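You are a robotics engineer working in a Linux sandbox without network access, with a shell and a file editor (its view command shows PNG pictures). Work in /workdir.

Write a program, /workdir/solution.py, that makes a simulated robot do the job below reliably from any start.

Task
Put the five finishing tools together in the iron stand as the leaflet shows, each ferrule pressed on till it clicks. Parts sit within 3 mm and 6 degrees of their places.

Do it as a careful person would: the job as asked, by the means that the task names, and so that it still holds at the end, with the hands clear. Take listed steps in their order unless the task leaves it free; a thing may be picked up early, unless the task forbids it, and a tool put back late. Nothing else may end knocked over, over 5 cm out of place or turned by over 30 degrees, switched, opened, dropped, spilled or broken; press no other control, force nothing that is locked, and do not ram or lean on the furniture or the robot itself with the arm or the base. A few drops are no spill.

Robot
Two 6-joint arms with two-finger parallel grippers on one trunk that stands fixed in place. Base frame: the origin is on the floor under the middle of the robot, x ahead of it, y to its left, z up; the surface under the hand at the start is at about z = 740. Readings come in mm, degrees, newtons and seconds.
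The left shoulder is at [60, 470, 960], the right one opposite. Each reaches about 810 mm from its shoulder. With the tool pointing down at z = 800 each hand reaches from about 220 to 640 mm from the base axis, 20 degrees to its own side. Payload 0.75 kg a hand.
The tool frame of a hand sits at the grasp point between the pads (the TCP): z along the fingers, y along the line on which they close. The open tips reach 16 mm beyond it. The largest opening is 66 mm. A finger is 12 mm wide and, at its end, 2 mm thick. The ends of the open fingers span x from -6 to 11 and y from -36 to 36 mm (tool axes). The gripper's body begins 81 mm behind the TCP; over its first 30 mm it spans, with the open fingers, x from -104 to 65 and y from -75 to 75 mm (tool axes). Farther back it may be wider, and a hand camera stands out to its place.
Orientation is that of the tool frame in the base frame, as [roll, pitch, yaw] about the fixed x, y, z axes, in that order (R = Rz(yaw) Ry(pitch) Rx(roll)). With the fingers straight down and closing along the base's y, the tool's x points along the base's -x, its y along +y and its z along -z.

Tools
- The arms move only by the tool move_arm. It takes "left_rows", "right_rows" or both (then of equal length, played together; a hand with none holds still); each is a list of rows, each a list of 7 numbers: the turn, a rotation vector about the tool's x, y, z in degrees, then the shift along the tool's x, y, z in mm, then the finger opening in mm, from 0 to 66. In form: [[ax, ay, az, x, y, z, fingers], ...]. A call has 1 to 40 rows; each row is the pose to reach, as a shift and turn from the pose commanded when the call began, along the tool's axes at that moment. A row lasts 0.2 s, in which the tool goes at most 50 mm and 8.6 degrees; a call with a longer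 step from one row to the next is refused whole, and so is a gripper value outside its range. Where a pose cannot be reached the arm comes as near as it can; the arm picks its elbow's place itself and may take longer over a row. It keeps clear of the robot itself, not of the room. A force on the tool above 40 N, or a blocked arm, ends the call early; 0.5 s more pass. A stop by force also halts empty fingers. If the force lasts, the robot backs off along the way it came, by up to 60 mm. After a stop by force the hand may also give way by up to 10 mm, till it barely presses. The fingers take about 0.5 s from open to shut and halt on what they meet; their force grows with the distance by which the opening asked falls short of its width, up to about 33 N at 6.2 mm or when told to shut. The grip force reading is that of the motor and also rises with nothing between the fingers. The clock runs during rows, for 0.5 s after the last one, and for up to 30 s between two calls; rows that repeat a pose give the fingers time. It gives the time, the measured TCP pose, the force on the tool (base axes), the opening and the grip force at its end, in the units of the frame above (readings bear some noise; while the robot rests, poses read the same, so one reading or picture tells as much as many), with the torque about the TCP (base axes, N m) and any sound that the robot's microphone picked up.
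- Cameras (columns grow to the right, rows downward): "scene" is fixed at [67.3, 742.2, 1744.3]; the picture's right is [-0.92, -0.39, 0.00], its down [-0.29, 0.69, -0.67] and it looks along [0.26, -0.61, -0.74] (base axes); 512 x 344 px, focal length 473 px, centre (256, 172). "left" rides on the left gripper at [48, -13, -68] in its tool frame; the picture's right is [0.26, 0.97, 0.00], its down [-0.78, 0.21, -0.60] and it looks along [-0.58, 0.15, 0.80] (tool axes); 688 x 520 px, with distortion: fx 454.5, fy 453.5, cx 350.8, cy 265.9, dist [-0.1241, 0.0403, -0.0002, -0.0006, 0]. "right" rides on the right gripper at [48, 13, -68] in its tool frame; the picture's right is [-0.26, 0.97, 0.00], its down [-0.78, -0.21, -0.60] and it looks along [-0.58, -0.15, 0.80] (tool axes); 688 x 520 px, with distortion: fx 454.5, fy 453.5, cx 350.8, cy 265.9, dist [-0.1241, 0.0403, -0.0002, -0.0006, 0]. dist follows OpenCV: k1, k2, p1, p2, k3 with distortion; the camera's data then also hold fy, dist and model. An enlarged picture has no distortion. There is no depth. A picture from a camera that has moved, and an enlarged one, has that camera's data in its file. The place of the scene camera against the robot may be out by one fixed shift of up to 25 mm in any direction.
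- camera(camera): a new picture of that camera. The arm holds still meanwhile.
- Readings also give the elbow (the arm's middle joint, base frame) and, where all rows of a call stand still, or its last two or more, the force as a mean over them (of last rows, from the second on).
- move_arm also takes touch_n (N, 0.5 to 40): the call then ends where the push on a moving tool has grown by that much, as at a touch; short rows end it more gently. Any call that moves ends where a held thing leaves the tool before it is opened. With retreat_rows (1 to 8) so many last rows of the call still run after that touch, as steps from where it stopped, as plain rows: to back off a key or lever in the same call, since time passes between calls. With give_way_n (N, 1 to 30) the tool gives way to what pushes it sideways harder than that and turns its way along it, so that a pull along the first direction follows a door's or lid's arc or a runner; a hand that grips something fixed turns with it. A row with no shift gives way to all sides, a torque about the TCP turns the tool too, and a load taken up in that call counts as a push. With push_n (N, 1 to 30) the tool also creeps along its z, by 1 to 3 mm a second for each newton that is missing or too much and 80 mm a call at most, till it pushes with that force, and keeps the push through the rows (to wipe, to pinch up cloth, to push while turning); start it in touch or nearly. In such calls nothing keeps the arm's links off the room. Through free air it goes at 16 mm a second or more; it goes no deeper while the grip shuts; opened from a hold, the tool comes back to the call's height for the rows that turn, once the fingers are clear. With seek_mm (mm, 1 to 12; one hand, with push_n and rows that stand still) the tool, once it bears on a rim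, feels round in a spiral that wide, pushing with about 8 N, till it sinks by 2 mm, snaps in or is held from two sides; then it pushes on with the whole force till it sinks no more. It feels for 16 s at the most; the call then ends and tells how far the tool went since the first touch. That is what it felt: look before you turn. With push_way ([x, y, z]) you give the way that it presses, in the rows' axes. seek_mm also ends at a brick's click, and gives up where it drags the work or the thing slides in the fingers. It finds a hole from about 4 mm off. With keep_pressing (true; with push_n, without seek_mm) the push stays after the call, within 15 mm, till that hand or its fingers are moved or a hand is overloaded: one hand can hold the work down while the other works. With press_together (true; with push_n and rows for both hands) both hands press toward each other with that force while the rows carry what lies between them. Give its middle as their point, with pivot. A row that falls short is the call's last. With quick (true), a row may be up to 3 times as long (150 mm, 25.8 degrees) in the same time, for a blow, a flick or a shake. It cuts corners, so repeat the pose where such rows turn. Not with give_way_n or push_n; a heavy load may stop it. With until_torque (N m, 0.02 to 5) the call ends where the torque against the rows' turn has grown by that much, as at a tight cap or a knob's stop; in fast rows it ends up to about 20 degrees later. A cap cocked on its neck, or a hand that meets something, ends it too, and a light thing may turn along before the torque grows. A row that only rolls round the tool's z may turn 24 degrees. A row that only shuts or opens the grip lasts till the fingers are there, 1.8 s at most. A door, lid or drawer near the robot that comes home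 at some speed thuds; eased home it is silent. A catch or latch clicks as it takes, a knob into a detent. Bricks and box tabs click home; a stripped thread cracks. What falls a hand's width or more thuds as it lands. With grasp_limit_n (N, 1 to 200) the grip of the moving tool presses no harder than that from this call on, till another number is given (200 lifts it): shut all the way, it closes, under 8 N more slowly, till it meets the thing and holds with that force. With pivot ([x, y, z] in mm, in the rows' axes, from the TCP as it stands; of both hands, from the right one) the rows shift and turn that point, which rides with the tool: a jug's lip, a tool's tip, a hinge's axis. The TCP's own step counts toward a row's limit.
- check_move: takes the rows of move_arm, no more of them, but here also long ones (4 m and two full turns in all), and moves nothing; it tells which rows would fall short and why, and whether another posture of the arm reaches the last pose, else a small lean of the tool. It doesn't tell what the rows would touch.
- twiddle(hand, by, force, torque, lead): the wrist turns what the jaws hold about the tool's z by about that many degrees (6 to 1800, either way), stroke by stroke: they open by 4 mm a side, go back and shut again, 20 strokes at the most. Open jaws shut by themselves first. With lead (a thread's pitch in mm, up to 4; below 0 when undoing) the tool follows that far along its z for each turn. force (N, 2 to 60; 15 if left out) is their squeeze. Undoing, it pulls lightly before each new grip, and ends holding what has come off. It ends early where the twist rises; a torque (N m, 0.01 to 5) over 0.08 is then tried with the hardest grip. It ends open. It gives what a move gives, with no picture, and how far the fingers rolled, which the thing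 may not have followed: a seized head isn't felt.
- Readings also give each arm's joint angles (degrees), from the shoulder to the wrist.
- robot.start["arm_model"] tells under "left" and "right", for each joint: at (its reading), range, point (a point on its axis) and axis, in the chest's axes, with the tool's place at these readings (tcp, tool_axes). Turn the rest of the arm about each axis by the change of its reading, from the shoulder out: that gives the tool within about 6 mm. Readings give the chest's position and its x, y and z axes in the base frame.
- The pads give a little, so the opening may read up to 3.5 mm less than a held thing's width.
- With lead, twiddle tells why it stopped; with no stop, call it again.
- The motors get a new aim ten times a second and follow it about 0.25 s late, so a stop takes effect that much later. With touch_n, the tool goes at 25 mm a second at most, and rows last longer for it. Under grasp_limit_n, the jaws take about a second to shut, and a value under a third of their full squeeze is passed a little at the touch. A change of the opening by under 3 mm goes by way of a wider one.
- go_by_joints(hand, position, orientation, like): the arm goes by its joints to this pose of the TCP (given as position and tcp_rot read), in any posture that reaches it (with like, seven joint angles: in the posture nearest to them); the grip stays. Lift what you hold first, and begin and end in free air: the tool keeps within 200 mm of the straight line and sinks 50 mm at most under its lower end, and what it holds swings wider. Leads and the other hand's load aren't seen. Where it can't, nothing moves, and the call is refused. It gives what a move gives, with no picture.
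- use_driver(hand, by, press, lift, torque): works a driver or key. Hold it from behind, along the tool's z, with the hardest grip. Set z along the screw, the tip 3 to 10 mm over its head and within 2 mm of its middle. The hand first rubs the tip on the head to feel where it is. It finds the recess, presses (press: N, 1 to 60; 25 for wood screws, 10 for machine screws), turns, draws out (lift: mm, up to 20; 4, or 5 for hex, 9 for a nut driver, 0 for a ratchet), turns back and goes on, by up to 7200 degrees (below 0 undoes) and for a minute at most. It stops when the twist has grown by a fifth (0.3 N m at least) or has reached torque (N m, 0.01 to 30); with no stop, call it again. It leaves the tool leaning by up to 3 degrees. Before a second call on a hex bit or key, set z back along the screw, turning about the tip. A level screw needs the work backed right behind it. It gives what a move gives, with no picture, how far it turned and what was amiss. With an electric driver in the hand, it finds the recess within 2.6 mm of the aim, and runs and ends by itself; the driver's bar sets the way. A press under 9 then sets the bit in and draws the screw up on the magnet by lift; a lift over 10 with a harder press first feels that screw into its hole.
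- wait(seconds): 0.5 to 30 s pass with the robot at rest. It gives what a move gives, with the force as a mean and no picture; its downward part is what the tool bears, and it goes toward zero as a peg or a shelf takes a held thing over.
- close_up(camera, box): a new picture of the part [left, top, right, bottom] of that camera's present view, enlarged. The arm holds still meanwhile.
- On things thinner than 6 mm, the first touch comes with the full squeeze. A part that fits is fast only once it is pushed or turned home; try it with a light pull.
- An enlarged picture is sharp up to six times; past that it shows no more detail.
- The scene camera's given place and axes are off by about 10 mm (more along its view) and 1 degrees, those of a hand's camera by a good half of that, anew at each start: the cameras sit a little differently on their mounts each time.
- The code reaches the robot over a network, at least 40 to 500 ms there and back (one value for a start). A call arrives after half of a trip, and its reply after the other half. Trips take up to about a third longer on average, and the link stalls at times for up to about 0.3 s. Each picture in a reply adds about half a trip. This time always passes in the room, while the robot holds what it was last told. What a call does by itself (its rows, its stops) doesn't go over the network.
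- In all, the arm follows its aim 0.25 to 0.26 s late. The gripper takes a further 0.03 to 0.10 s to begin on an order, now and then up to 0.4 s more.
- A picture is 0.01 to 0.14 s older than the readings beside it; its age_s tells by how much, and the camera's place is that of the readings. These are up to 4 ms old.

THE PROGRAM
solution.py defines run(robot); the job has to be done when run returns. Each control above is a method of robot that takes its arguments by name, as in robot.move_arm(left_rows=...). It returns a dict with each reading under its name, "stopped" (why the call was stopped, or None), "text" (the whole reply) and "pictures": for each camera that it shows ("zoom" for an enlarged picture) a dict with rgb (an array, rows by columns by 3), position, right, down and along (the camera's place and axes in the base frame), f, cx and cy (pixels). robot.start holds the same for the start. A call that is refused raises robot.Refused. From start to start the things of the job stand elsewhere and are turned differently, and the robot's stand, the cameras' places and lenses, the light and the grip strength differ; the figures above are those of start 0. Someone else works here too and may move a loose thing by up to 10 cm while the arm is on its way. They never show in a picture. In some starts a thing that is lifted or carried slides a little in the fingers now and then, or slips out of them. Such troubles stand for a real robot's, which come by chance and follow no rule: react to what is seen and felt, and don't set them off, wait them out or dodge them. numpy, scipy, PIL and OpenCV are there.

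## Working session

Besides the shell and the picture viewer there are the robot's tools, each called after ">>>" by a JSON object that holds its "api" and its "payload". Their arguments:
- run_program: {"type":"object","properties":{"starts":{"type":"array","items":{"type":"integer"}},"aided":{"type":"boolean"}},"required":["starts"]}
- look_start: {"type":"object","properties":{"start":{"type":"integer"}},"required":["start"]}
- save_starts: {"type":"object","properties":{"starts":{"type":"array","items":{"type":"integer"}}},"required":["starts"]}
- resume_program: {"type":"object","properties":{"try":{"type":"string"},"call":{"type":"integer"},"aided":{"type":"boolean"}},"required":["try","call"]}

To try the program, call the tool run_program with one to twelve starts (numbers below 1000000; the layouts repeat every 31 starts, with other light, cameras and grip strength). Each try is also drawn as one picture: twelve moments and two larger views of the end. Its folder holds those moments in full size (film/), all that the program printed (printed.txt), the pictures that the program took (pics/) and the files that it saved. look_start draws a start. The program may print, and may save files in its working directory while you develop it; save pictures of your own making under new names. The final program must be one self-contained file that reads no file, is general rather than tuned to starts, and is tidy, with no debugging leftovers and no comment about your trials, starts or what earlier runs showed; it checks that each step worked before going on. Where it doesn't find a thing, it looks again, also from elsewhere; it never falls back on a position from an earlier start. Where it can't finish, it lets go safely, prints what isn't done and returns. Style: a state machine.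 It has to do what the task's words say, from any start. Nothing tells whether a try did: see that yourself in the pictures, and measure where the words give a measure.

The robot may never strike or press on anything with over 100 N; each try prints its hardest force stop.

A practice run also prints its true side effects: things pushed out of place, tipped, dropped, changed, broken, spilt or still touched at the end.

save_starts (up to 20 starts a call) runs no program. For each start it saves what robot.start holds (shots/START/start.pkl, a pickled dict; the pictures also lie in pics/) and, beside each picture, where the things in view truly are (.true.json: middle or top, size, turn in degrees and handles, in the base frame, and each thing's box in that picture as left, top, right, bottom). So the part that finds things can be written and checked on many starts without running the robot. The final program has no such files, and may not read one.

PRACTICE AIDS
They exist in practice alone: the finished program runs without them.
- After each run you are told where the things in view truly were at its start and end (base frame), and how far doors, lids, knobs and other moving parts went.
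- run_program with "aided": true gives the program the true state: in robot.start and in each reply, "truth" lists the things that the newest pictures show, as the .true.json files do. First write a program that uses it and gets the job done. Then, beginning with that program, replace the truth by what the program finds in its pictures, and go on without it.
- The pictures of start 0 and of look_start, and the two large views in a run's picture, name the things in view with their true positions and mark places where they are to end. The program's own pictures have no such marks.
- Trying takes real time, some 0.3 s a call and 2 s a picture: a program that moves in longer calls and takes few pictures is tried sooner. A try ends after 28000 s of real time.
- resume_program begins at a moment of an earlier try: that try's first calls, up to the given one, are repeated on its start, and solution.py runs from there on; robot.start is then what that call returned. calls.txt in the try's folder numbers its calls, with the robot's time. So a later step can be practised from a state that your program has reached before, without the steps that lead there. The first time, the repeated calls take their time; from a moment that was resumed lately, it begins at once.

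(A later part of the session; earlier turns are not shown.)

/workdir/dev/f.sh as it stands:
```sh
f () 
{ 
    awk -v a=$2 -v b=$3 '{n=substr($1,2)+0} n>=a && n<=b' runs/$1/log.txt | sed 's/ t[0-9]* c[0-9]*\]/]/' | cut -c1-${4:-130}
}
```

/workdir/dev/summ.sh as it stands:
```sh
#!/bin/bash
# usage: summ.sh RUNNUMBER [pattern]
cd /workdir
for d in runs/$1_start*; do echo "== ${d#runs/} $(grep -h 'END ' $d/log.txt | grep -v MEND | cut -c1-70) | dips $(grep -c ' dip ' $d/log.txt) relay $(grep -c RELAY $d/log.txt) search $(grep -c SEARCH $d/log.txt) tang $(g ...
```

View /workdir/tmp/a.png

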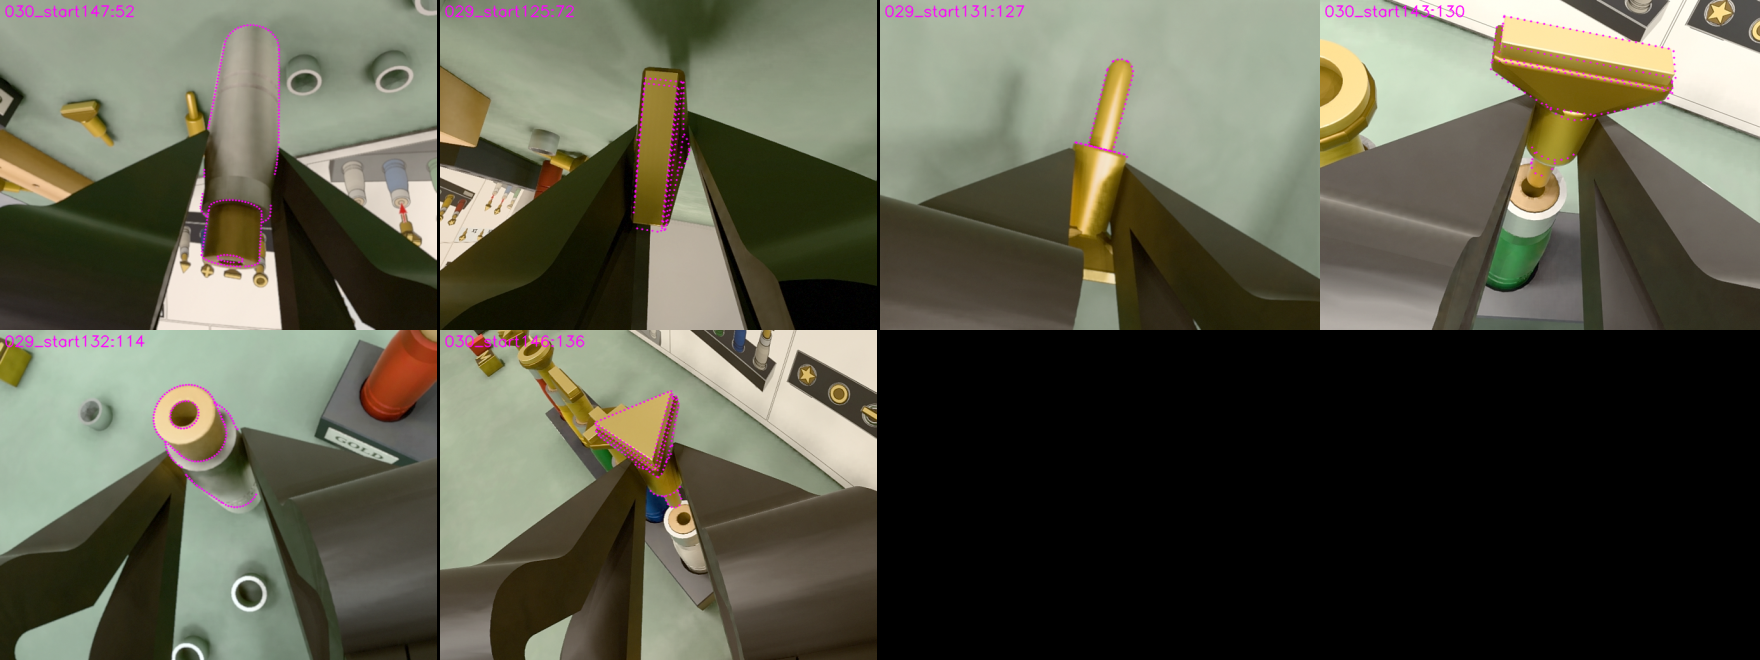

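>>> {"api": "run_program", "payload": {"starts": [148,149,150,151,152,153,154,155,156,157,158,159]}}

```text
start 148: the program ran to its end; ended at 1200 s after 668 calls; force stops 0; side effects: none; picture: runs/031_start148/film.png
truly, at the start (base frame, mm): iron tool stand middle [510.0, 41.0, 757.0], turned -88.0 degrees; red handle middle [463.0, 250.0, 785.0], turned -116.0 degrees; star head middle [310.0, -43.0, 749.0], turned 130.0 degrees; yellow handle middle [439.0, 177.0, 785.0], turned 102.0 degrees; ring head middle [399.0, -54.0, 748.0], turned 96.0 degrees; green handle middle [575.0, 209.0, 785.0], turned 122.0 degrees; bar head middle [573.0, -276.0, 746.0], turned 149.0 degrees; blue handle middle [305.0, 191.0, 785.0], turned 123.0 degrees; cross head middle [376.0, -245.0, 748.0], turned -61.0 degrees; white handle middle [525.0, -116.0, 785.0], turned -177.0 degrees; triangle head middle [343.0, 73.0, 750.0], turned -131.0 degrees; ferrule middle [391.0, 323.0, 747.0], turned 168.0 degrees; ferrule middle [405.0, 11.0, 747.0], turned -21.0 degrees; ferrule middle [574.0, 260.0, 747.0], turned -45.0 degrees; ferrule middle [444.0, 33.0, 747.0], turned -85.0 degrees; ferrule middle [483.0, -232.0, 747.0], turned 162.0 degrees
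truly, at the end (base frame, mm): iron tool stand middle [510.0, 41.0, 757.0], turned -88.0 degrees; red handle middle [506.0, 141.0, 795.0], turned -127.0 degrees; star head middle [506.0, 140.0, 845.0], turned 129.0 degrees; yellow handle middle [508.0, 90.0, 795.0], turned 80.0 degrees; ring head middle [509.0, 91.0, 845.0], turned 167.0 degrees; green handle middle [510.0, 41.0, 795.0], turned 89.0 degrees; bar head middle [510.0, 41.0, 845.0], turned 92.0 degrees; blue handle middle [513.0, -9.0, 795.0], turned -99.0 degrees; cross head middle [513.0, -9.0, 845.0], turned 93.0 degrees; white handle middle [514.0, -59.0, 795.0], turned -167.0 degrees; triangle head middle [512.0, -62.0, 845.0], turned 153.0 degrees; ferrule middle [513.0, -9.0, 833.0], turned -18.0 degrees; ferrule middle [506.0, 141.0, 833.0], turned -86.0 degrees; ferrule middle [510.0, 41.0, 833.0], turned -19.0 degrees; ferrule middle [508.0, 90.0, 833.0], turned -71.0 degrees; ferrule middle [514.0, -59.0, 833.0], turned 92.0 degrees

start 149: the program ran to its end; ended at 1050 s after 633 calls; force stops 0; side effects: none; picture: runs/031_start149/film.png
truly, at the start (base frame, mm): iron tool stand middle [602.0, 44.0, 757.0], turned -88.0 degrees; red handle middle [459.0, 351.0, 785.0], turned -165.0 degrees; star head middle [344.0, -113.0, 749.0], turned -79.0 degrees; yellow handle middle [437.0, 209.0, 785.0], turned -5.0 degrees; ring head middle [516.0, -36.0, 748.0], turned -86.0 degrees; green handle middle [486.0, 68.0, 785.0], turned -83.0 degrees; bar head middle [639.0, -203.0, 746.0], turned -18.0 degrees; blue handle middle [439.0, 40.0, 785.0], turned 130.0 degrees; cross head middle [432.0, -60.0, 748.0], turned 137.0 degrees; white handle middle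 [350.0, 52.0, 785.0], turned 28.0 degrees; triangle head middle [477.0, -206.0, 750.0], turned -113.0 degrees; ferrule middle [358.0, 120.0, 747.0], turned -90.0 degrees; ferrule middle [768.0, 374.0, 747.0], turned 83.0 degrees; ferrule middle [567.0, 263.0, 747.0], turned -50.0 degrees; ferrule middle [640.0, 330.0, 747.0], turned -114.0 degrees; ferrule middle [303.0, 149.0, 747.0], turned -90.0 degrees
truly, at the end (base frame, mm): iron tool stand middle [602.0, 44.0, 757.0], turned -88.0 degrees; red handle middle [599.0, 144.0, 795.0], turned -167.0 degrees; star head middle [599.0, 145.0, 845.0], turned -16.0 degrees; yellow handle middle [600.0, 94.0, 795.0], turned 119.0 degrees; ring head middle [601.0, 94.0, 845.0], turned 96.0 degrees; green handle middle [602.0, 44.0, 795.0], turned 10.0 degrees; bar head middle [602.0, 44.0, 845.0], turned 92.0 degrees; blue handle middle [603.0, -6.0, 795.0], turned 50.0 degrees; cross head middle [603.0, -6.0, 845.0], turned 92.0 degrees; white handle middle [605.0, -56.0, 795.0], turned -89.0 degrees; triangle head middle [604.0, -59.0, 845.0], turned 151.0 degrees; ferrule middle [602.0, 44.0, 833.0], turned 167.0 degrees; ferrule middle [603.0, -6.0, 833.0], turned -135.0 degrees; ferrule middle [599.0, 144.0, 833.0], turned -78.0 degrees; ferrule middle [600.0, 94.0, 833.0], turned -99.0 degrees; ferrule middle [605.0, -56.0, 833.0], turned -123.0 degrees

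start 150: the program ran to its end; ended at 1125 s after 715 calls; force stops 0; side effects: none; picture: runs/031_start150/film.png
truly, at the start (base frame, mm): iron tool stand middle [481.0, 72.0, 757.0], turned -84.0 degrees; red handle middle [412.0, 172.0, 785.0], turned -70.0 degrees; star head middle [489.0, -236.0, 749.0], turned 46.0 degrees; yellow handle middle [392.0, -63.0, 785.0], turned -8.0 degrees; ring head middle [656.0, -213.0, 748.0], turned 20.0 degrees; green handle middle [540.0, 268.0, 785.0], turned -114.0 degrees; bar head middle [342.0, 164.0, 746.0], turned 100.0 degrees; blue handle middle [303.0, 245.0, 785.0], turned -180.0 degrees; cross head middle [362.0, 1.0, 748.0], turned 59.0 degrees; white handle middle [421.0, 341.0, 785.0], turned -18.0 degrees; triangle head middle [578.0, 163.0, 750.0], turned -4.0 degrees; ferrule middle [636.0, 331.0, 747.0], turned -154.0 degrees; ferrule middle [376.0, 95.0, 747.0], turned -178.0 degrees; ferrule middle [569.0, 102.0, 747.0], turned -144.0 degrees; ferrule middle [581.0, 7.0, 747.0], turned -144.0 degrees; ferrule middle [324.0, -128.0, 747.0], turned -148.0 degrees
truly, at the end (base frame, mm): iron tool stand middle [481.0, 72.0, 757.0], turned -84.0 degrees; red handle middle [470.0, 171.0, 795.0], turned -87.0 degrees; star head middle [470.0, 170.0, 845.0], turned 132.0 degrees; yellow handle middle [476.0, 122.0, 795.0], turned -5.0 degrees; ring head middle [476.0, 122.0, 845.0], turned 102.0 degrees; green handle middle [481.0, 72.0, 795.0], turned -145.0 degrees; bar head middle [481.0, 71.0, 845.0], turned 96.0 degrees; blue handle middle [487.0, 22.0, 795.0], turned -63.0 degrees; cross head middle [487.0, 22.0, 845.0], turned -173.0 degrees; white handle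 middle [492.0, -28.0, 795.0], turned -101.0 degrees; triangle head middle [491.0, -31.0, 845.0], turned 156.0 degrees; ferrule middle [487.0, 22.0, 833.0], turned 170.0 degrees; ferrule middle [492.0, -28.0, 833.0], turned -121.0 degrees; ferrule middle [470.0, 171.0, 833.0], turned -120.0 degrees; ferrule middle [476.0, 122.0, 833.0], turned -132.0 degrees; ferrule middle [481.0, 72.0, 833.0], turned -126.0 degrees

start 151: the program ran to its end; ended at 1198 s after 769 calls; force stops 0; side effects: none; picture: runs/031_start151/film.png
truly, at the start (base frame, mm): iron tool stand middle [538.0, 82.0, 757.0], turned -91.0 degrees; red handle middle [468.0, 18.0, 785.0], turned -148.0 degrees; star head middle [462.0, -216.0, 749.0], turned -124.0 degrees; yellow handle middle [609.0, 364.0, 785.0], turned 53.0 degrees; ring head middle [398.0, -76.0, 748.0], turned -70.0 degrees; green handle middle [398.0, 358.0, 785.0], turned 167.0 degrees; bar head middle [643.0, -191.0, 746.0], turned 15.0 degrees; blue handle middle [412.0, 154.0, 785.0], turned 49.0 degrees; cross head middle [630.0, 147.0, 748.0], turned 0.0 degrees; white handle middle [355.0, 53.0, 785.0], turned 83.0 degrees; triangle head middle [392.0, -155.0, 750.0], turned -176.0 degrees; ferrule middle [624.0, 31.0, 747.0], turned 33.0 degrees; ferrule middle [338.0, 159.0, 747.0], turned -61.0 degrees; ferrule middle [462.0, 117.0, 747.0], turned -66.0 degrees; ferrule middle [592.0, -27.0, 747.0], turned 75.0 degrees; ferrule middle [363.0, 246.0, 747.0], turned 66.0 degrees
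truly, at the end (base frame, mm): iron tool stand middle [538.0, 82.0, 757.0], turned -91.0 degrees; red handle middle [540.0, 182.0, 795.0], turned -138.0 degrees; star head middle [540.0, 183.0, 845.0], turned -18.0 degrees; yellow handle middle [539.0, 132.0, 795.0], turned 4.0 degrees; ring head middle [539.0, 132.0, 845.0], turned 175.0 degrees; green handle middle [538.0, 82.0, 795.0], turned -117.0 degrees; bar head middle [538.0, 82.0, 845.0], turned 90.0 degrees; blue handle middle [537.0, 32.0, 795.0], turned 42.0 degrees; cross head middle [538.0, 32.0, 845.0], turned 89.0 degrees; white handle middle [537.0, -17.0, 795.0], turned 12.0 degrees; triangle head middle [535.0, -20.0, 845.0], turned 148.0 degrees; ferrule middle [538.0, 82.0, 833.0], turned -43.0 degrees; ferrule middle [537.0, -17.0, 833.0], turned -149.0 degrees; ferrule middle [540.0, 182.0, 833.0], turned -30.0 degrees; ferrule middle [539.0, 132.0, 833.0], turned -25.0 degrees; ferrule middle [537.0, 32.0, 833.0], turned -73.0 degrees

start 152: the program ran to its end; ended at 1400 s after 768 calls; force stops 0; side effects: none; picture: runs/031_start152/film.png
truly, at the start (base frame, mm): iron tool stand middle [523.0, 47.0, 757.0], turned -92.0 degrees; red handle middle [506.0, 293.0, 785.0], turned -97.0 degrees; star head middle [365.0, -150.0, 749.0], turned -90.0 degrees; yellow handle middle [429.0, 30.0, 785.0], turned -115.0 degrees; ring head middle [375.0, -60.0, 748.0], turned 100.0 degrees; green handle middle [357.0, 86.0, 785.0], turned 44.0 degrees; bar head middle [422.0, 115.0, 746.0], turned 139.0 degrees; blue handle middle [394.0, 275.0, 785.0], turned -86.0 degrees; cross head middle [595.0, 65.0, 748.0], turned 179.0 degrees; white handle middle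 [539.0, 349.0, 785.0], turned 8.0 degrees; triangle head middle [348.0, -91.0, 750.0], turned -23.0 degrees; ferrule middle [625.0, 269.0, 747.0], turned -66.0 degrees; ferrule middle [470.0, 226.0, 747.0], turned 5.0 degrees; ferrule middle [549.0, 262.0, 747.0], turned 96.0 degrees; ferrule middle [625.0, 206.0, 747.0], turned -12.0 degrees; ferrule middle [568.0, -194.0, 747.0], turned -7.0 degrees
truly, at the end (base frame, mm): iron tool stand middle [523.0, 47.0, 757.0], turned -92.0 degrees; red handle middle [527.0, 148.0, 795.0], turned -92.0 degrees; star head middle [528.0, 149.0, 845.0], turned -20.0 degrees; yellow handle middle [525.0, 97.0, 795.0], turned -114.0 degrees; ring head middle [525.0, 97.0, 845.0], turned 117.0 degrees; green handle middle [524.0, 47.0, 795.0], turned -8.0 degrees; bar head middle [524.0, 47.0, 845.0], turned 90.0 degrees; blue handle middle [522.0, -3.0, 795.0], turned 177.0 degrees; cross head middle [522.0, -2.0, 845.0], turned 178.0 degrees; white handle middle [521.0, -53.0, 795.0], turned 97.0 degrees; triangle head middle [518.0, -56.0, 845.0], turned 146.0 degrees; ferrule middle [521.0, -53.0, 833.0], turned -35.0 degrees; ferrule middle [527.0, 148.0, 833.0], turned -87.0 degrees; ferrule middle [525.0, 97.0, 833.0], turned 97.0 degrees; ferrule middle [524.0, 47.0, 833.0], turned -15.0 degrees; ferrule middle [522.0, -3.0, 833.0], turned -21.0 degrees

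start 153: the program ran to its end; ended at 1187 s after 777 calls; force stops 0; side effects: none; picture: runs/031_start153/film.png
truly, at the start (base frame, mm): iron tool stand middle [584.0, 99.0, 757.0], turned -89.0 degrees; red handle middle [674.0, 384.0, 785.0], turned -19.0 degrees; star head middle [467.0, 33.0, 749.0], turned 146.0 degrees; yellow handle middle [607.0, 306.0, 785.0], turned 56.0 degrees; ring head middle [488.0, -41.0, 748.0], turned -141.0 degrees; green handle middle [375.0, 237.0, 785.0], turned -57.0 degrees; bar head middle [587.0, -65.0, 746.0], turned 101.0 degrees; blue handle middle [451.0, 251.0, 785.0], turned -116.0 degrees; cross head middle [573.0, -230.0, 748.0], turned 91.0 degrees; white handle middle [475.0, 194.0, 785.0], turned -24.0 degrees; triangle head middle [392.0, 70.0, 750.0], turned -51.0 degrees; ferrule middle [625.0, 359.0, 747.0], turned 136.0 degrees; ferrule middle [516.0, -204.0, 747.0], turned 164.0 degrees; ferrule middle [453.0, 115.0, 747.0], turned 35.0 degrees; ferrule middle [457.0, -182.0, 747.0], turned 131.0 degrees; ferrule middle [401.0, 9.0, 747.0], turned 164.0 degrees
truly, at the end (base frame, mm): iron tool stand middle [584.0, 99.0, 757.0], turned -89.0 degrees; red handle middle [583.0, 199.0, 795.0], turned -42.0 degrees; star head middle [582.0, 198.0, 845.0], turned 127.0 degrees; yellow handle middle [584.0, 149.0, 795.0], turned -4.0 degrees; ring head middle [584.0, 149.0, 845.0], turned 84.0 degrees; green handle middle [583.0, 99.0, 795.0], turned 96.0 degrees; bar head middle [584.0, 99.0, 845.0], turned -89.0 degrees; blue handle middle [584.0, 49.0, 795.0], turned 25.0 degrees; cross head middle [584.0, 49.0, 845.0], turned 92.0 degrees; white handle middle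 [585.0, -1.0, 795.0], turned 82.0 degrees; triangle head middle [588.0, -1.0, 845.0], turned -90.0 degrees; ferrule middle [583.0, 99.0, 833.0], turned 156.0 degrees; ferrule middle [585.0, -1.0, 833.0], turned 96.0 degrees; ferrule middle [583.0, 199.0, 833.0], turned 53.0 degrees; ferrule middle [584.0, 49.0, 833.0], turned 174.0 degrees; ferrule middle [584.0, 149.0, 833.0], turned -165.0 degrees
truly, parts that move: brown mailer left inner wall turns from 90 (shut) to 0 (open) degrees: -0 at the start, -0 to -0 on the way, -0 at the end; brown mailer left lid wing turns from 90 (shut) to 0 (open) degrees: 0 at the start, 0 to 0 on the way, 0 at the end

start 154: the program ran to its end; ended at 1318 s after 693 calls; force stops 0; side effects: none; picture: runs/031_start154/film.png
truly, at the start (base frame, mm): iron tool stand middle [491.0, 78.0, 757.0], turned -93.0 degrees; red handle middle [570.0, 175.0, 785.0], turned 96.0 degrees; star head middle [510.0, -223.0, 749.0], turned 133.0 degrees; yellow handle middle [330.0, 165.0, 785.0], turned 91.0 degrees; ring head middle [467.0, -74.0, 748.0], turned -14.0 degrees; green handle middle [246.0, 167.0, 785.0], turned 57.0 degrees; bar head middle [406.0, 177.0, 746.0], turned 145.0 degrees; blue handle middle [316.0, 364.0, 785.0], turned -10.0 degrees; cross head middle [284.0, 49.0, 748.0], turned -170.0 degrees; white handle middle [305.0, 122.0, 785.0], turned 160.0 degrees; triangle head middle [376.0, 62.0, 750.0], turned 35.0 degrees; ferrule middle [576.0, -59.0, 747.0], turned 127.0 degrees; ferrule middle [362.0, -33.0, 747.0], turned 6.0 degrees; ferrule middle [393.0, 334.0, 747.0], turned -159.0 degrees; ferrule middle [399.0, -44.0, 747.0], turned 88.0 degrees; ferrule middle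 [560.0, -5.0, 747.0], turned 144.0 degrees
truly, at the end (base frame, mm): iron tool stand middle [491.0, 78.0, 757.0], turned -93.0 degrees; red handle middle [497.0, 178.0, 795.0], turned 92.0 degrees; star head middle [497.0, 179.0, 845.0], turned -20.0 degrees; yellow handle middle [494.0, 128.0, 795.0], turned 144.0 degrees; ring head middle [494.0, 129.0, 845.0], turned -100.0 degrees; green handle middle [491.0, 78.0, 795.0], turned 20.0 degrees; bar head middle [491.0, 78.0, 845.0], turned 88.0 degrees; blue handle middle [489.0, 28.0, 795.0], turned 73.0 degrees; cross head middle [489.0, 28.0, 845.0], turned 87.0 degrees; white handle middle [485.0, -21.0, 795.0], turned 130.0 degrees; triangle head middle [483.0, -24.0, 845.0], turned 147.0 degrees; ferrule middle [485.0, -21.0, 833.0], turned 131.0 degrees; ferrule middle [497.0, 178.0, 833.0], turned 21.0 degrees; ferrule middle [489.0, 28.0, 833.0], turned 63.0 degrees; ferrule middle [494.0, 128.0, 833.0], turned 109.0 degrees; ferrule middle [491.0, 78.0, 833.0], turned 132.0 degrees

start 155: the program ran to its end; ended at 1013 s after 611 calls; force stops 0; side effects: none; picture: runs/031_start155/film.png
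truly, at the start (base frame, mm): iron tool stand middle [510.0, 30.0, 757.0], turned -90.0 degrees; red handle middle [580.0, 164.0, 785.0], turned -111.0 degrees; star head middle [327.0, -52.0, 749.0], turned -35.0 degrees; yellow handle middle [334.0, -1.0, 785.0], turned -89.0 degrees; ring head middle [419.0, 197.0, 748.0], turned 107.0 degrees; green handle middle [312.0, 218.0, 785.0], turned -180.0 degrees; bar head middle [287.0, -138.0, 746.0], turned 52.0 degrees; blue handle middle [572.0, 49.0, 785.0], turned 55.0 degrees; cross head middle [377.0, 131.0, 748.0], turned -113.0 degrees; white handle middle [420.0, 28.0, 785.0], turned 95.0 degrees; triangle head middle [342.0, -215.0, 750.0], turned 169.0 degrees; ferrule middle [398.0, 68.0, 747.0], turned 90.0 degrees; ferrule middle [570.0, 117.0, 747.0], turned -118.0 degrees; ferrule middle [547.0, 274.0, 747.0], turned 27.0 degrees; ferrule middle [369.0, 219.0, 747.0], turned -4.0 degrees; ferrule middle [415.0, -51.0, 747.0], turned -62.0 degrees
truly, at the end (base frame, mm): iron tool stand middle [510.0, 30.0, 757.0], turned -90.0 degrees; red handle middle [510.0, 130.0, 795.0], turned -109.0 degrees; star head middle [509.0, 129.0, 845.0], turned 126.0 degrees; yellow handle middle [510.0, 80.0, 795.0], turned -89.0 degrees; ring head middle [510.0, 80.0, 845.0], turned 124.0 degrees; green handle middle [510.0, 30.0, 795.0], turned -65.0 degrees; bar head middle [509.0, 30.0, 845.0], turned 90.0 degrees; blue handle middle [510.0, -20.0, 795.0], turned 133.0 degrees; cross head middle [510.0, -20.0, 845.0], turned 90.0 degrees; white handle middle [510.0, -70.0, 795.0], turned 76.0 degrees; triangle head middle [508.0, -72.0, 845.0], turned 149.0 degrees; ferrule middle [510.0, 80.0, 833.0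], turned 121.0 degrees; ferrule middle [510.0, 130.0, 833.0], turned -173.0 degrees; ferrule middle [510.0, 30.0, 833.0], turned -3.0 degrees; ferrule middle [510.0, -70.0, 833.0], turned -106.0 degrees; ferrule middle [510.0, -20.0, 833.0], turned -24.0 degrees

start 156: the program ran to its end; ended at 1236 s after 761 calls; force stops 0; side effects: none; picture: runs/031_start156/film.png
truly, at the start (base frame, mm): iron tool stand middle [511.0, 54.0, 757.0], turned 91.0 degrees; red handle middle [453.0, 27.0, 785.0], turned 44.0 degrees; star head middle [410.0, -40.0, 749.0], turned -110.0 degrees; yellow handle middle [479.0, 271.0, 785.0], turned -82.0 degrees; ring head middle [575.0, -49.0, 748.0], turned 138.0 degrees; green handle middle [444.0, 128.0, 785.0], turned 112.0 degrees; bar head middle [573.0, -135.0, 762.0], turned 45.0 degrees; blue handle middle [581.0, 272.0, 785.0], turned 86.0 degrees; cross head middle [338.0, 108.0, 748.0], turned 30.0 degrees; white handle middle [358.0, 30.0, 785.0], turned 171.0 degrees; triangle head middle [563.0, -212.0, 750.0], turned 93.0 degrees; ferrule middle [395.0, -92.0, 747.0], turned 161.0 degrees; ferrule middle [631.0, -238.0, 747.0], turned 18.0 degrees; ferrule middle [574.0, 113.0, 747.0], turned -169.0 degrees; ferrule middle [360.0, -229.0, 747.0], turned 90.0 degrees; head block middle [500.0, -170.0, 754.0], turned -90.0 degrees
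truly, at the end (base frame, mm): iron tool stand middle [511.0, 54.0, 757.0], turned 91.0 degrees; red handle middle [512.0, -46.0, 795.0], turned 24.0 degrees; star head middle [510.0, -46.0, 845.0], turned 92.0 degrees; yellow handle middle [512.0, 4.0, 795.0], turned -64.0 degrees; ring head middle [511.0, 4.0, 845.0], turned 128.0 degrees; green handle middle [511.0, 54.0, 795.0], turned 107.0 degrees; bar head middle [511.0, 54.0, 845.0], turned 88.0 degrees; blue handle middle [511.0, 104.0, 795.0], turned 67.0 degrees; cross head middle [511.0, 104.0, 845.0], turned 91.0 degrees; white handle middle [510.0, 154.0, 795.0], turned -165.0 degrees; triangle head middle [511.0, 157.0, 845.0], turned -29.0 degrees; ferrule middle [512.0, 4.0, 833.0], turned -140.0 degrees; ferrule middle [511.0, 104.0, 833.0], turned 118.0 degrees; ferrule middle [512.0, -46.0, 833.0], turned 21.0 degrees; ferrule middle [510.0, 154.0, 833.0], turned 142.0 degrees; ferrule middle [511.0, 54.0, 833.0], turned -156.0 degrees

start 157: the program ran to its end; ended at 1590 s after 879 calls; force stops 10, the hardest at 40 N; side effects: head ring is still touched; picture: runs/031_start157/film.png
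truly, at the start (base frame, mm): iron tool stand middle [514.0, 38.0, 757.0], turned -91.0 degrees; red handle middle [449.0, 114.0, 785.0], turned -64.0 degrees; star head middle [606.0, -228.0, 749.0], turned -5.0 degrees; yellow handle middle [578.0, 224.0, 785.0], turned -41.0 degrees; ring head middle [257.0, -13.0, 748.0], turned 12.0 degrees; green handle middle [448.0, 230.0, 785.0], turned -108.0 degrees; bar head middle [569.0, -128.0, 746.0], turned -97.0 degrees; blue handle middle [429.0, 168.0, 785.0], turned -84.0 degrees; cross head middle [376.0, -31.0, 748.0], turned 176.0 degrees; white handle middle [415.0, 65.0, 785.0], turned 73.0 degrees; triangle head middle [509.0, -228.0, 750.0], turned 61.0 degrees; ferrule middle [339.0, 53.0, 747.0], turned -171.0 degrees; ferrule middle [580.0, 107.0, 747.0], turned -154.0 degrees; ferrule middle [377.0, 286.0, 747.0], turned -133.0 degrees; ferrule middle [358.0, -267.0, 747.0], turned -116.0 degrees; ferrule middle [375.0, 118.0, 747.0], turned -133.0 degrees
truly, at the end (base frame, mm): iron tool stand middle [514.0, 38.0, 757.0], turned -91.0 degrees; red handle middle [516.0, 138.0, 795.0], turned -58.0 degrees; star head middle [514.0, 137.0, 845.0], turned 125.0 degrees; yellow handle middle [515.0, 88.0, 795.0], turned -147.0 degrees; ring head middle [260.0, -7.0, 765.0], turned 58.0 degrees; green handle middle [514.0, 38.0, 795.0], turned -135.0 degrees; bar head middle [304.0, 148.0, 747.0], turned 0.0 degrees; blue handle middle [513.0, -12.0, 795.0], turned 47.0 degrees; cross head middle [376.0, -31.0, 748.0], turned 176.0 degrees; white handle middle [511.0, -61.0, 795.0], turned 59.0 degrees; ferrule middle [513.0, -12.0, 833.0], turned 167.0 degrees; ferrule middle [516.0, 138.0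, 833.0], turned -165.0 degrees; ferrule middle [514.0, 38.0, 833.0], turned 106.0 degrees; ferrule middle [511.0, -61.0, 833.0], turned -34.0 degrees; ferrule middle [515.0, 88.0, 833.0], turned -142.0 degrees; head block middle [500.0, -170.0, 754.0], turned -90.0 degrees
Not done: the yellow tool's ring, the green tool's bar, the blue tool's cross, the white tool's triangle

start 158: the program ran to its end; ended at 1238 s after 674 calls; force stops 0; side effects: none; picture: runs/031_start158/film.png
truly, at the start (base frame, mm): iron tool stand middle [475.0, 122.0, 757.0], turned 92.0 degrees; red handle middle [436.0, 353.0, 785.0], turned -81.0 degrees; star head middle [423.0, -137.0, 749.0], turned -5.0 degrees; yellow handle middle [409.0, 25.0, 785.0], turned -157.0 degrees; ring head middle [271.0, -39.0, 748.0], turned 25.0 degrees; green handle middle [532.0, 279.0, 785.0], turned -105.0 degrees; bar head middle [527.0, -142.0, 746.0], turned 127.0 degrees; blue handle middle [580.0, 175.0, 785.0], turned 152.0 degrees; cross head middle [382.0, 157.0, 748.0], turned 12.0 degrees; white handle middle [570.0, 60.0, 785.0], turned 60.0 degrees; triangle head middle [321.0, -53.0, 750.0], turned 125.0 degrees; ferrule middle [578.0, 382.0, 747.0], turned -177.0 degrees; ferrule middle [311.0, 234.0, 747.0], turned 173.0 degrees; ferrule middle [357.0, 76.0, 747.0], turned 40.0 degrees; ferrule middle [590.0, 125.0, 747.0], turned 45.0 degrees; ferrule middle [348.0, 248.0, 747.0], turned 74.0 degrees
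truly, at the end (base frame, mm): iron tool stand middle [475.0, 122.0, 757.0], turned 92.0 degrees; red handle middle [479.0, 22.0, 795.0], turned -78.0 degrees; star head middle [479.0, 22.0, 845.0], turned 92.0 degrees; yellow handle middle [477.0, 72.0, 795.0], turned -157.0 degrees; ring head middle [477.0, 73.0, 845.0], turned 96.0 degrees; green handle middle [475.0, 122.0, 795.0], turned -114.0 degrees; bar head middle [475.0, 122.0, 845.0], turned 91.0 degrees; blue handle middle [473.0, 172.0, 795.0], turned 147.0 degrees; cross head middle [473.0, 172.0, 845.0], turned 91.0 degrees; white handle middle [470.0, 221.0, 795.0], turned 13.0 degrees; triangle head middle [472.0, 224.0, 845.0], turned -27.0 degrees; ferrule middle [473.0, 172.0, 833.0], turned 107.0 degrees; ferrule middle [477.0, 72.0, 833.0], turned -60.0 degrees; ferrule middle [470.0, 221.0, 833.0], turned -32.0 degrees; ferrule middle [479.0, 22.0, 833.0], turned 31.0 degrees; ferrule middle [475.0, 122.0, 833.0], turned 33.0 degrees

start 159: the program ran to its end; ended at 1174 s after 751 calls; force stops 0; side effects: none; picture: runs/031_start159/film.png
truly, at the start (base frame, mm): iron tool stand middle [511.0, 122.0, 757.0], turned -88.0 degrees; red handle middle [324.0, 344.0, 785.0], turned 10.0 degrees; star head middle [405.0, 101.0, 749.0], turned 75.0 degrees; yellow handle middle [554.0, 415.0, 785.0], turned -49.0 degrees; ring head middle [535.0, -26.0, 748.0], turned 12.0 degrees; green handle middle [446.0, 250.0, 785.0], turned 79.0 degrees; bar head middle [409.0, -153.0, 746.0], turned -178.0 degrees; blue handle middle [385.0, 347.0, 785.0], turned 134.0 degrees; cross head middle [405.0, 167.0, 748.0], turned 85.0 degrees; white handle middle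 [643.0, 383.0, 785.0], turned -12.0 degrees; triangle head middle [333.0, -118.0, 750.0], turned 162.0 degrees; ferrule middle [509.0, 314.0, 747.0], turned -82.0 degrees; ferrule middle [271.0, -19.0, 747.0], turned -64.0 degrees; ferrule middle [584.0, 116.0, 747.0], turned 96.0 degrees; ferrule middle [315.0, 152.0, 747.0], turned 84.0 degrees; ferrule middle [355.0, 220.0, 747.0], turned 96.0 degrees
truly, at the end (base frame, mm): iron tool stand middle [511.0, 122.0, 757.0], turned -88.0 degrees; red handle middle [508.0, 223.0, 795.0], turned 114.0 degrees; star head middle [508.0, 224.0, 845.0], turned -15.0 degrees; yellow handle middle [510.0, 173.0, 795.0], turned -97.0 degrees; ring head middle [510.0, 173.0, 845.0], turned -142.0 degrees; green handle middle [511.0, 123.0, 795.0], turned 63.0 degrees; bar head middle [512.0, 123.0, 845.0], turned 92.0 degrees; blue handle middle [513.0, 73.0, 795.0], turned 116.0 degrees; cross head middle [514.0, 73.0, 845.0], turned 92.0 degrees; white handle middle [516.0, 22.0, 795.0], turned 45.0 degrees; triangle head middle [514.0, 20.0, 845.0], turned 151.0 degrees; ferrule middle [510.0, 173.0, 833.0], turned -174.0 degrees; ferrule middle [516.0, 22.0, 833.0], turned 2.0 degrees; ferrule middle [508.0, 223.0, 833.0], turned -94.0 degrees; ferrule middle [513.0, 73.0, 833.0], turned -84.0 degrees; ferrule middle [511.0, 123.0, 833.0], turned -13.0 degrees
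```

```bash
cd /workdir; dev/summ.sh 031 "" 110 10; . dev/f.sh; n=$(grep -m1 'PICK ring' runs/031_start157/log.txt | sed 's/^\[\([0-9]*\).*/\1/'); f 031_start157 $n $((n+110)) 150
```

```text
== 031_start148 [668 t1200 c211] END real 33 min, rss 256 MB | dips 16 relay 1 search 0 tang 0
== 031_start149 [633 t1050 c183] END real 30 min, rss 252 MB | dips 15 relay 1 search 0 tang 0
== 031_start150 [715 t1125 c215] END real 33 min, rss 249 MB | dips 26 relay 2 search 0 tang 0
== 031_start151 [769 t1198 c209] END real 34 min, rss 265 MB | dips 20 relay 4 search 0 tang 0
== 031_start152 [768 t1400 c221] END real 37 min, rss 264 MB | dips 24 relay 3 search 2 tang 0
[330] MISHAP grip the part is not to be seen
[592] MEND the green tool's bar
[630] MISHAP set_down the held part has shifted
== 031_start153 [777 t1186 c215] END real 34 min, rss 258 MB | dips 18 relay 3 search 1 tang 0
[684] STOPPED stopped in row 18 (right hand): the held thing left the tool; the commanded pose is now the meas
[686] MISHAP travel the move was stopped
== 031_start154 [693 t1318 c218] END real 35 min, rss 257 MB | dips 20 relay 2 search 0 tang 0
[357] MISHAP grip the part is not to be seen
== 031_start155 [611 t1013 c172] END real 29 min, rss 250 MB | dips 15 relay 0 search 0 tang 0
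[569] MISHAP fit the held part has shifted
== 031_start156 [761 t1236 c265] END real 36 min, rss 417 MB | dips 15 relay 3 search 2 tang 1
[380] MISHAP steer the hand is held up
[614] MISHAP pick_up the part slipped out
[615] STOPPED stopped in row 1 (left hand): the held thing left the tool; the commanded pose is now the measur
[617] MISHAP recover the move was stopped
== 031_start157 [879 t1590 c420] END real 48 min, rss 280 MB | dips 11 relay 42 search 0 tang 0
[494] MISHAP steer the hand is held up
[502] STOPPED stopped in row 1 (right hand): the force on the tool passed its limit at 40 N (the readings are 
[504] MISHAP steer the move was stopped
[513] MISHAP steer the hand is held up
[521] STOPPED stopped in row 1 (right hand): the force on the tool passed its limit at 40 N (the readings are 
[523] MISHAP steer the move was stopped
[531] STOPPED stopped in row 1 (right hand): the force on the tool passed its limit at 40 N (the readings are 
[533] MISHAP steer the move was stopped
[542] MISHAP steer the hand is held up
[551] MISHAP steer the hand is held up
== 031_start158 [674 t1238 c205] END real 34 min, rss 250 MB | dips 16 relay 1 search 1 tang 0
[526] STOPPED stopped in row 10 (left hand): the held thing left the tool; the commanded pose is now the measu
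[528] MISHAP travel the move was stopped
== 031_start159 [751 t1174 c249] END real 35 min, rss 955 MB | dips 18 relay 0 search 2 tang 0
[44] SHOVE ring[531.8 -25.8 747.7] right cost 17.6 [-78.0   0.0   0.0] -> [472.1 -32.2 747.7]
[571] MISHAP grip the part is not to be seen
[581] MISHAP grip the part has moved
[706] MEND the white tool's triangle
[475]  pic108 zoom r stan:0.68/1.7 red^:0.70/2.3 star^:0.70/0.9 ferr^:0.86/0.5
[475]   fault the red tool's star None [-1.1  0.7 -1.3] tilt 0.0 yaw 0.8
[475] CHOOSE 
[475] PICK ring[259.0 -11.6 747.9] right cost 2.6 w13 lean 65f cant 0 slot
[477]  pic109 wide r bar:0.73/0.2 cros:0.86/0.1 ring:0.70/0.0
[478]  pic110 zoom r ring:0.73/0.1
[478]   ident ring [259.0 -11.5 747.6] 3 | 9.2 14.9 3.3 11.3 5.4
[480]  pic111 wide r bar:0.74/0.1 ring:0.77/0.1
[483]   steer 0.5 1 [-0.0 -0.6 -0.4 -0.5 -0.0 -0.2]
[485]   width 11.2
[487] WEIGH_UP 
[488]  pic112 zoom r ring*:x1
[488]   ident ring [259.8 -12.1 782.2] 3 | 9.2 14.9 3.3 11.3 5.4
[489]  pic113 wide r ring*:x2
[489]   turn cost inf lean 64f cant 0 pinch at [-0.2 -0.0 29.0]
[489] RELAY 
[489]   turn cost inf lean 64f cant 0 pinch at [-0.2 -0.0 29.0]
[489]   set down [312.7 -98.8 742.2]
[491]  pic114 wide r cros:0.88/0.2 ring*:x3
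[494] MISHAP steer the hand is held up
[494] RECOVER 
[496] WEIGH_UP 
[497]  pic115 zoom r ring*:x4
[497]   ident ring [307.0 -65.3 810.8] 3 | 9.2 14.9 3.3 11.3 5.4
[498]  pic116 wide r cros:0.79/0.0 ring*:x5
[498]   turn cost inf lean 64f cant 0 pinch at [-0.2 -0.0 29.0]
[498] RELAY 
[498]   turn cost inf lean 64f cant 0 pinch at [-0.2 -0.0 29.0]
[498]   set down [312.7 -98.8 742.2]
[500]  pic117 wide r cros:0.80/0.0 ring*:x6
[502] STOPPED stopped in row 1 (right hand): the force on the tool passed its limit at 40 N (the readings are from after the stop); the commanded pose
[504] MISHAP steer the move was stopped
[504] RECOVER 
[506] WEIGH_UP 
[507]  pic118 zoom r ring*:x7
[507]   ident ring [306.5 -73.6 803.7] 3 | 9.2 14.9 3.3 11.3 5.4
[508]  pic119 wide r cros:0.87/0.0 ring*:x8
[508]   turn cost inf lean 64f cant 0 pinch at [-0.2 -0.0 29.0]
[508] RELAY 
[508]   turn cost inf lean 64f cant 0 pinch at [-0.2 -0.0 29.0]
[508]   set down [312.7 -98.8 742.2]
[510]  pic120 wide r cros:0.91/0.0 ring*:x9
[513] MISHAP steer the hand is held up
[513] RECOVER 
[515] WEIGH_UP 
[516]  pic121 zoom r ring*:x10
[516]   ident ring [300.8 -61.9 808.2] 3 | 9.2 14.9 3.3 11.3 5.4
[517]  pic122 wide r cros:0.82/0.0 ring*:x11
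[517]   turn cost inf lean 64f cant 0 pinch at [-0.2 -0.0 29.0]
[517] RELAY 
[517]   turn cost inf lean 64f cant 0 pinch at [-0.2 -0.0 29.0]
[517]   set down [312.7 -98.8 742.2]
[519]  pic123 wide r cros:0.93/0.0 ring*:x12
[521] STOPPED stopped in row 1 (right hand): the force on the tool passed its limit at 40 N (the readings are from after the stop); the commanded pose
[523] MISHAP steer the move was stopped
[523] RECOVER 
[525] WEIGH_UP 
[526]  pic124 zoom r ring*:x13
[526]   ident ring [305.9 -72.9 803.3] 3 | 9.2 14.9 3.3 11.3 5.4
[527]  pic125 wide r cros:0.87/0.0 ring*:x14
[527]   turn cost inf lean 64f cant 0 pinch at [-0.2 -0.0 29.0]
[527] RELAY 
[527]   turn cost inf lean 64f cant 0 pinch at [-0.2 -0.0 29.0]
[527]   set down [312.7 -98.8 742.2]
[529]  pic126 wide r cros:0.90/0.0 ring*:x15
[531] STOPPED stopped in row 1 (right hand): the force on the tool passed its limit at 40 N (the readings are from after the stop); the commanded pose
[533] MISHAP steer the move was stopped
[533] RECOVER 
[535] WEIGH_UP 
[536]  pic127 zoom r ring*:x16
[536]   ident ring [307.5 -72.1 801.9] 3 | 9.2 14.9 3.3 11.3 5.4
[537]  pic128 wide r cros:0.89/0.0 ring*:x17
[537]   turn cost inf lean 64f cant 0 pinch at [-0.2 -0.0 29.0]
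[537] RELAY 
[537]   turn cost inf lean 64f cant 0 pinch at [-0.2 -0.0 29.0]
[537]   set down [312.7 -98.8 742.2]
[539]  pic129 wide r cros:0.89/0.0 ring*:x18
[542] MISHAP steer the hand is held up
[542] RECOVER 
[544] WEIGH_UP 
[545]  pic130 zoom r ring*:x19
[545]   ident ring [309.1 -69.3 808.6] 3 | 9.2 14.9 3.3 11.3 5.4
[546]  pic131 wide r cros:0.86/0.0 ring*:x20
[546]   turn cost inf lean 64f cant 0 pinch at [-0.2 -0.0 29.0]
[546] RELAY 
[546]   turn cost inf lean 64f cant 0 pinch at [-0.2 -0.0 29.0]
[546]   set down [312.7 -98.8 742.2]
[548]  pic132 wide r cros:0.92/0.0 ring*:x21
[551] MISHAP steer the hand is held up
[551] RECOVER 
[553] WEIGH_UP 
[554]  pic133 zoom r ring*:x22
[554]   ident ring [308.6 -70.9 808.3] 3 | 9.2 14.9 3.3 11.3 5.4
[555]  pic134 wide r cros:0.85/0.0 ring*:x23
[555]   turn cost inf lean 64f cant 0 pinch at [-0.2 -0.0 29.0]
[555] RELAY 
[555]   turn cost inf lean 64f cant 0 pinch at [-0.2 -0.0 29.0]
[555]   set down [312.7 -98.8 742.2]
[557]  pic135 wide r cros:0.88/0.0 ring*:x24
[559] STOPPED stopped in row 1 (right hand): the force on the tool passed its limit at 40 N (the readings are from after the stop); the commanded pose
[561] MISHAP steer the move was stopped
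[561] RECOVER 
[563] WEIGH_UP 
[564]  pic136 zoom r ring*:x25
[564]   ident ring [306.3 -72.6 804.1] 3 | 9.2 14.9 3.3 11.3 5.4
[565]  pic137 wide r cros:0.83/0.0 ring*:x26
[565]   turn cost inf lean 64f cant 0 pinch at [-0.2 -0.0 29.0]
[565] RELAY 
[565]   turn cost inf lean 64f cant 0 pinch at [-0.2 -0.0 29.0]
[565]   set down [312.7 -98.8 742.2]
[567]  pic138 wide r cros:0.90/0.0 ring*:x27
[570] MISHAP steer the hand is held up
[570] RECOVER 
[572] WEIGH_UP 
[573]  pic139 zoom r ring*:x28
[573]   ident ring [309.3 -69.4 809.5] 3 | 9.2 14.9 3.3 11.3 5.4
[574]  pic140 wide r cros:0.86/0.0 ring*:x29
[574]   turn cost inf lean 64f cant 0 pinch at [-0.2 -0.0 29.0]
[574] RELAY 
[574]   turn cost inf lean 64f cant 0 pinch at [-0.2 -0.0 29.0]
[574]   set down [312.7 -98.8 742.2]
[576]  pic141 wide r cros:0.90/0.0 ring*:x30
[579] MISHAP steer the hand is held up
[579] RECOVER 
[581] WEIGH_UP 
[582]  pic142 zoom r ring*:x31
[582]   ident ring [310.9 -67.8 809.8] 3 | 9.2 14.9 3.3 11.3 5.4
[583]  pic143 wide r cros:0.87/0.0 ring*:x32
[583]   turn cost inf lean 64f cant 0 pinch at [-0.2 -0.0 29.0]
[583] RELAY 
[583]   turn cost inf lean 64f cant 0 pinch at [-0.2 -0.0 29.0]
[583]   set down [312.7 -98.8 742.2]
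[585]  pic144 wide r cros:0.89/0.0 ring*:x33
```

View /workdir/runs/031_start157/film.png

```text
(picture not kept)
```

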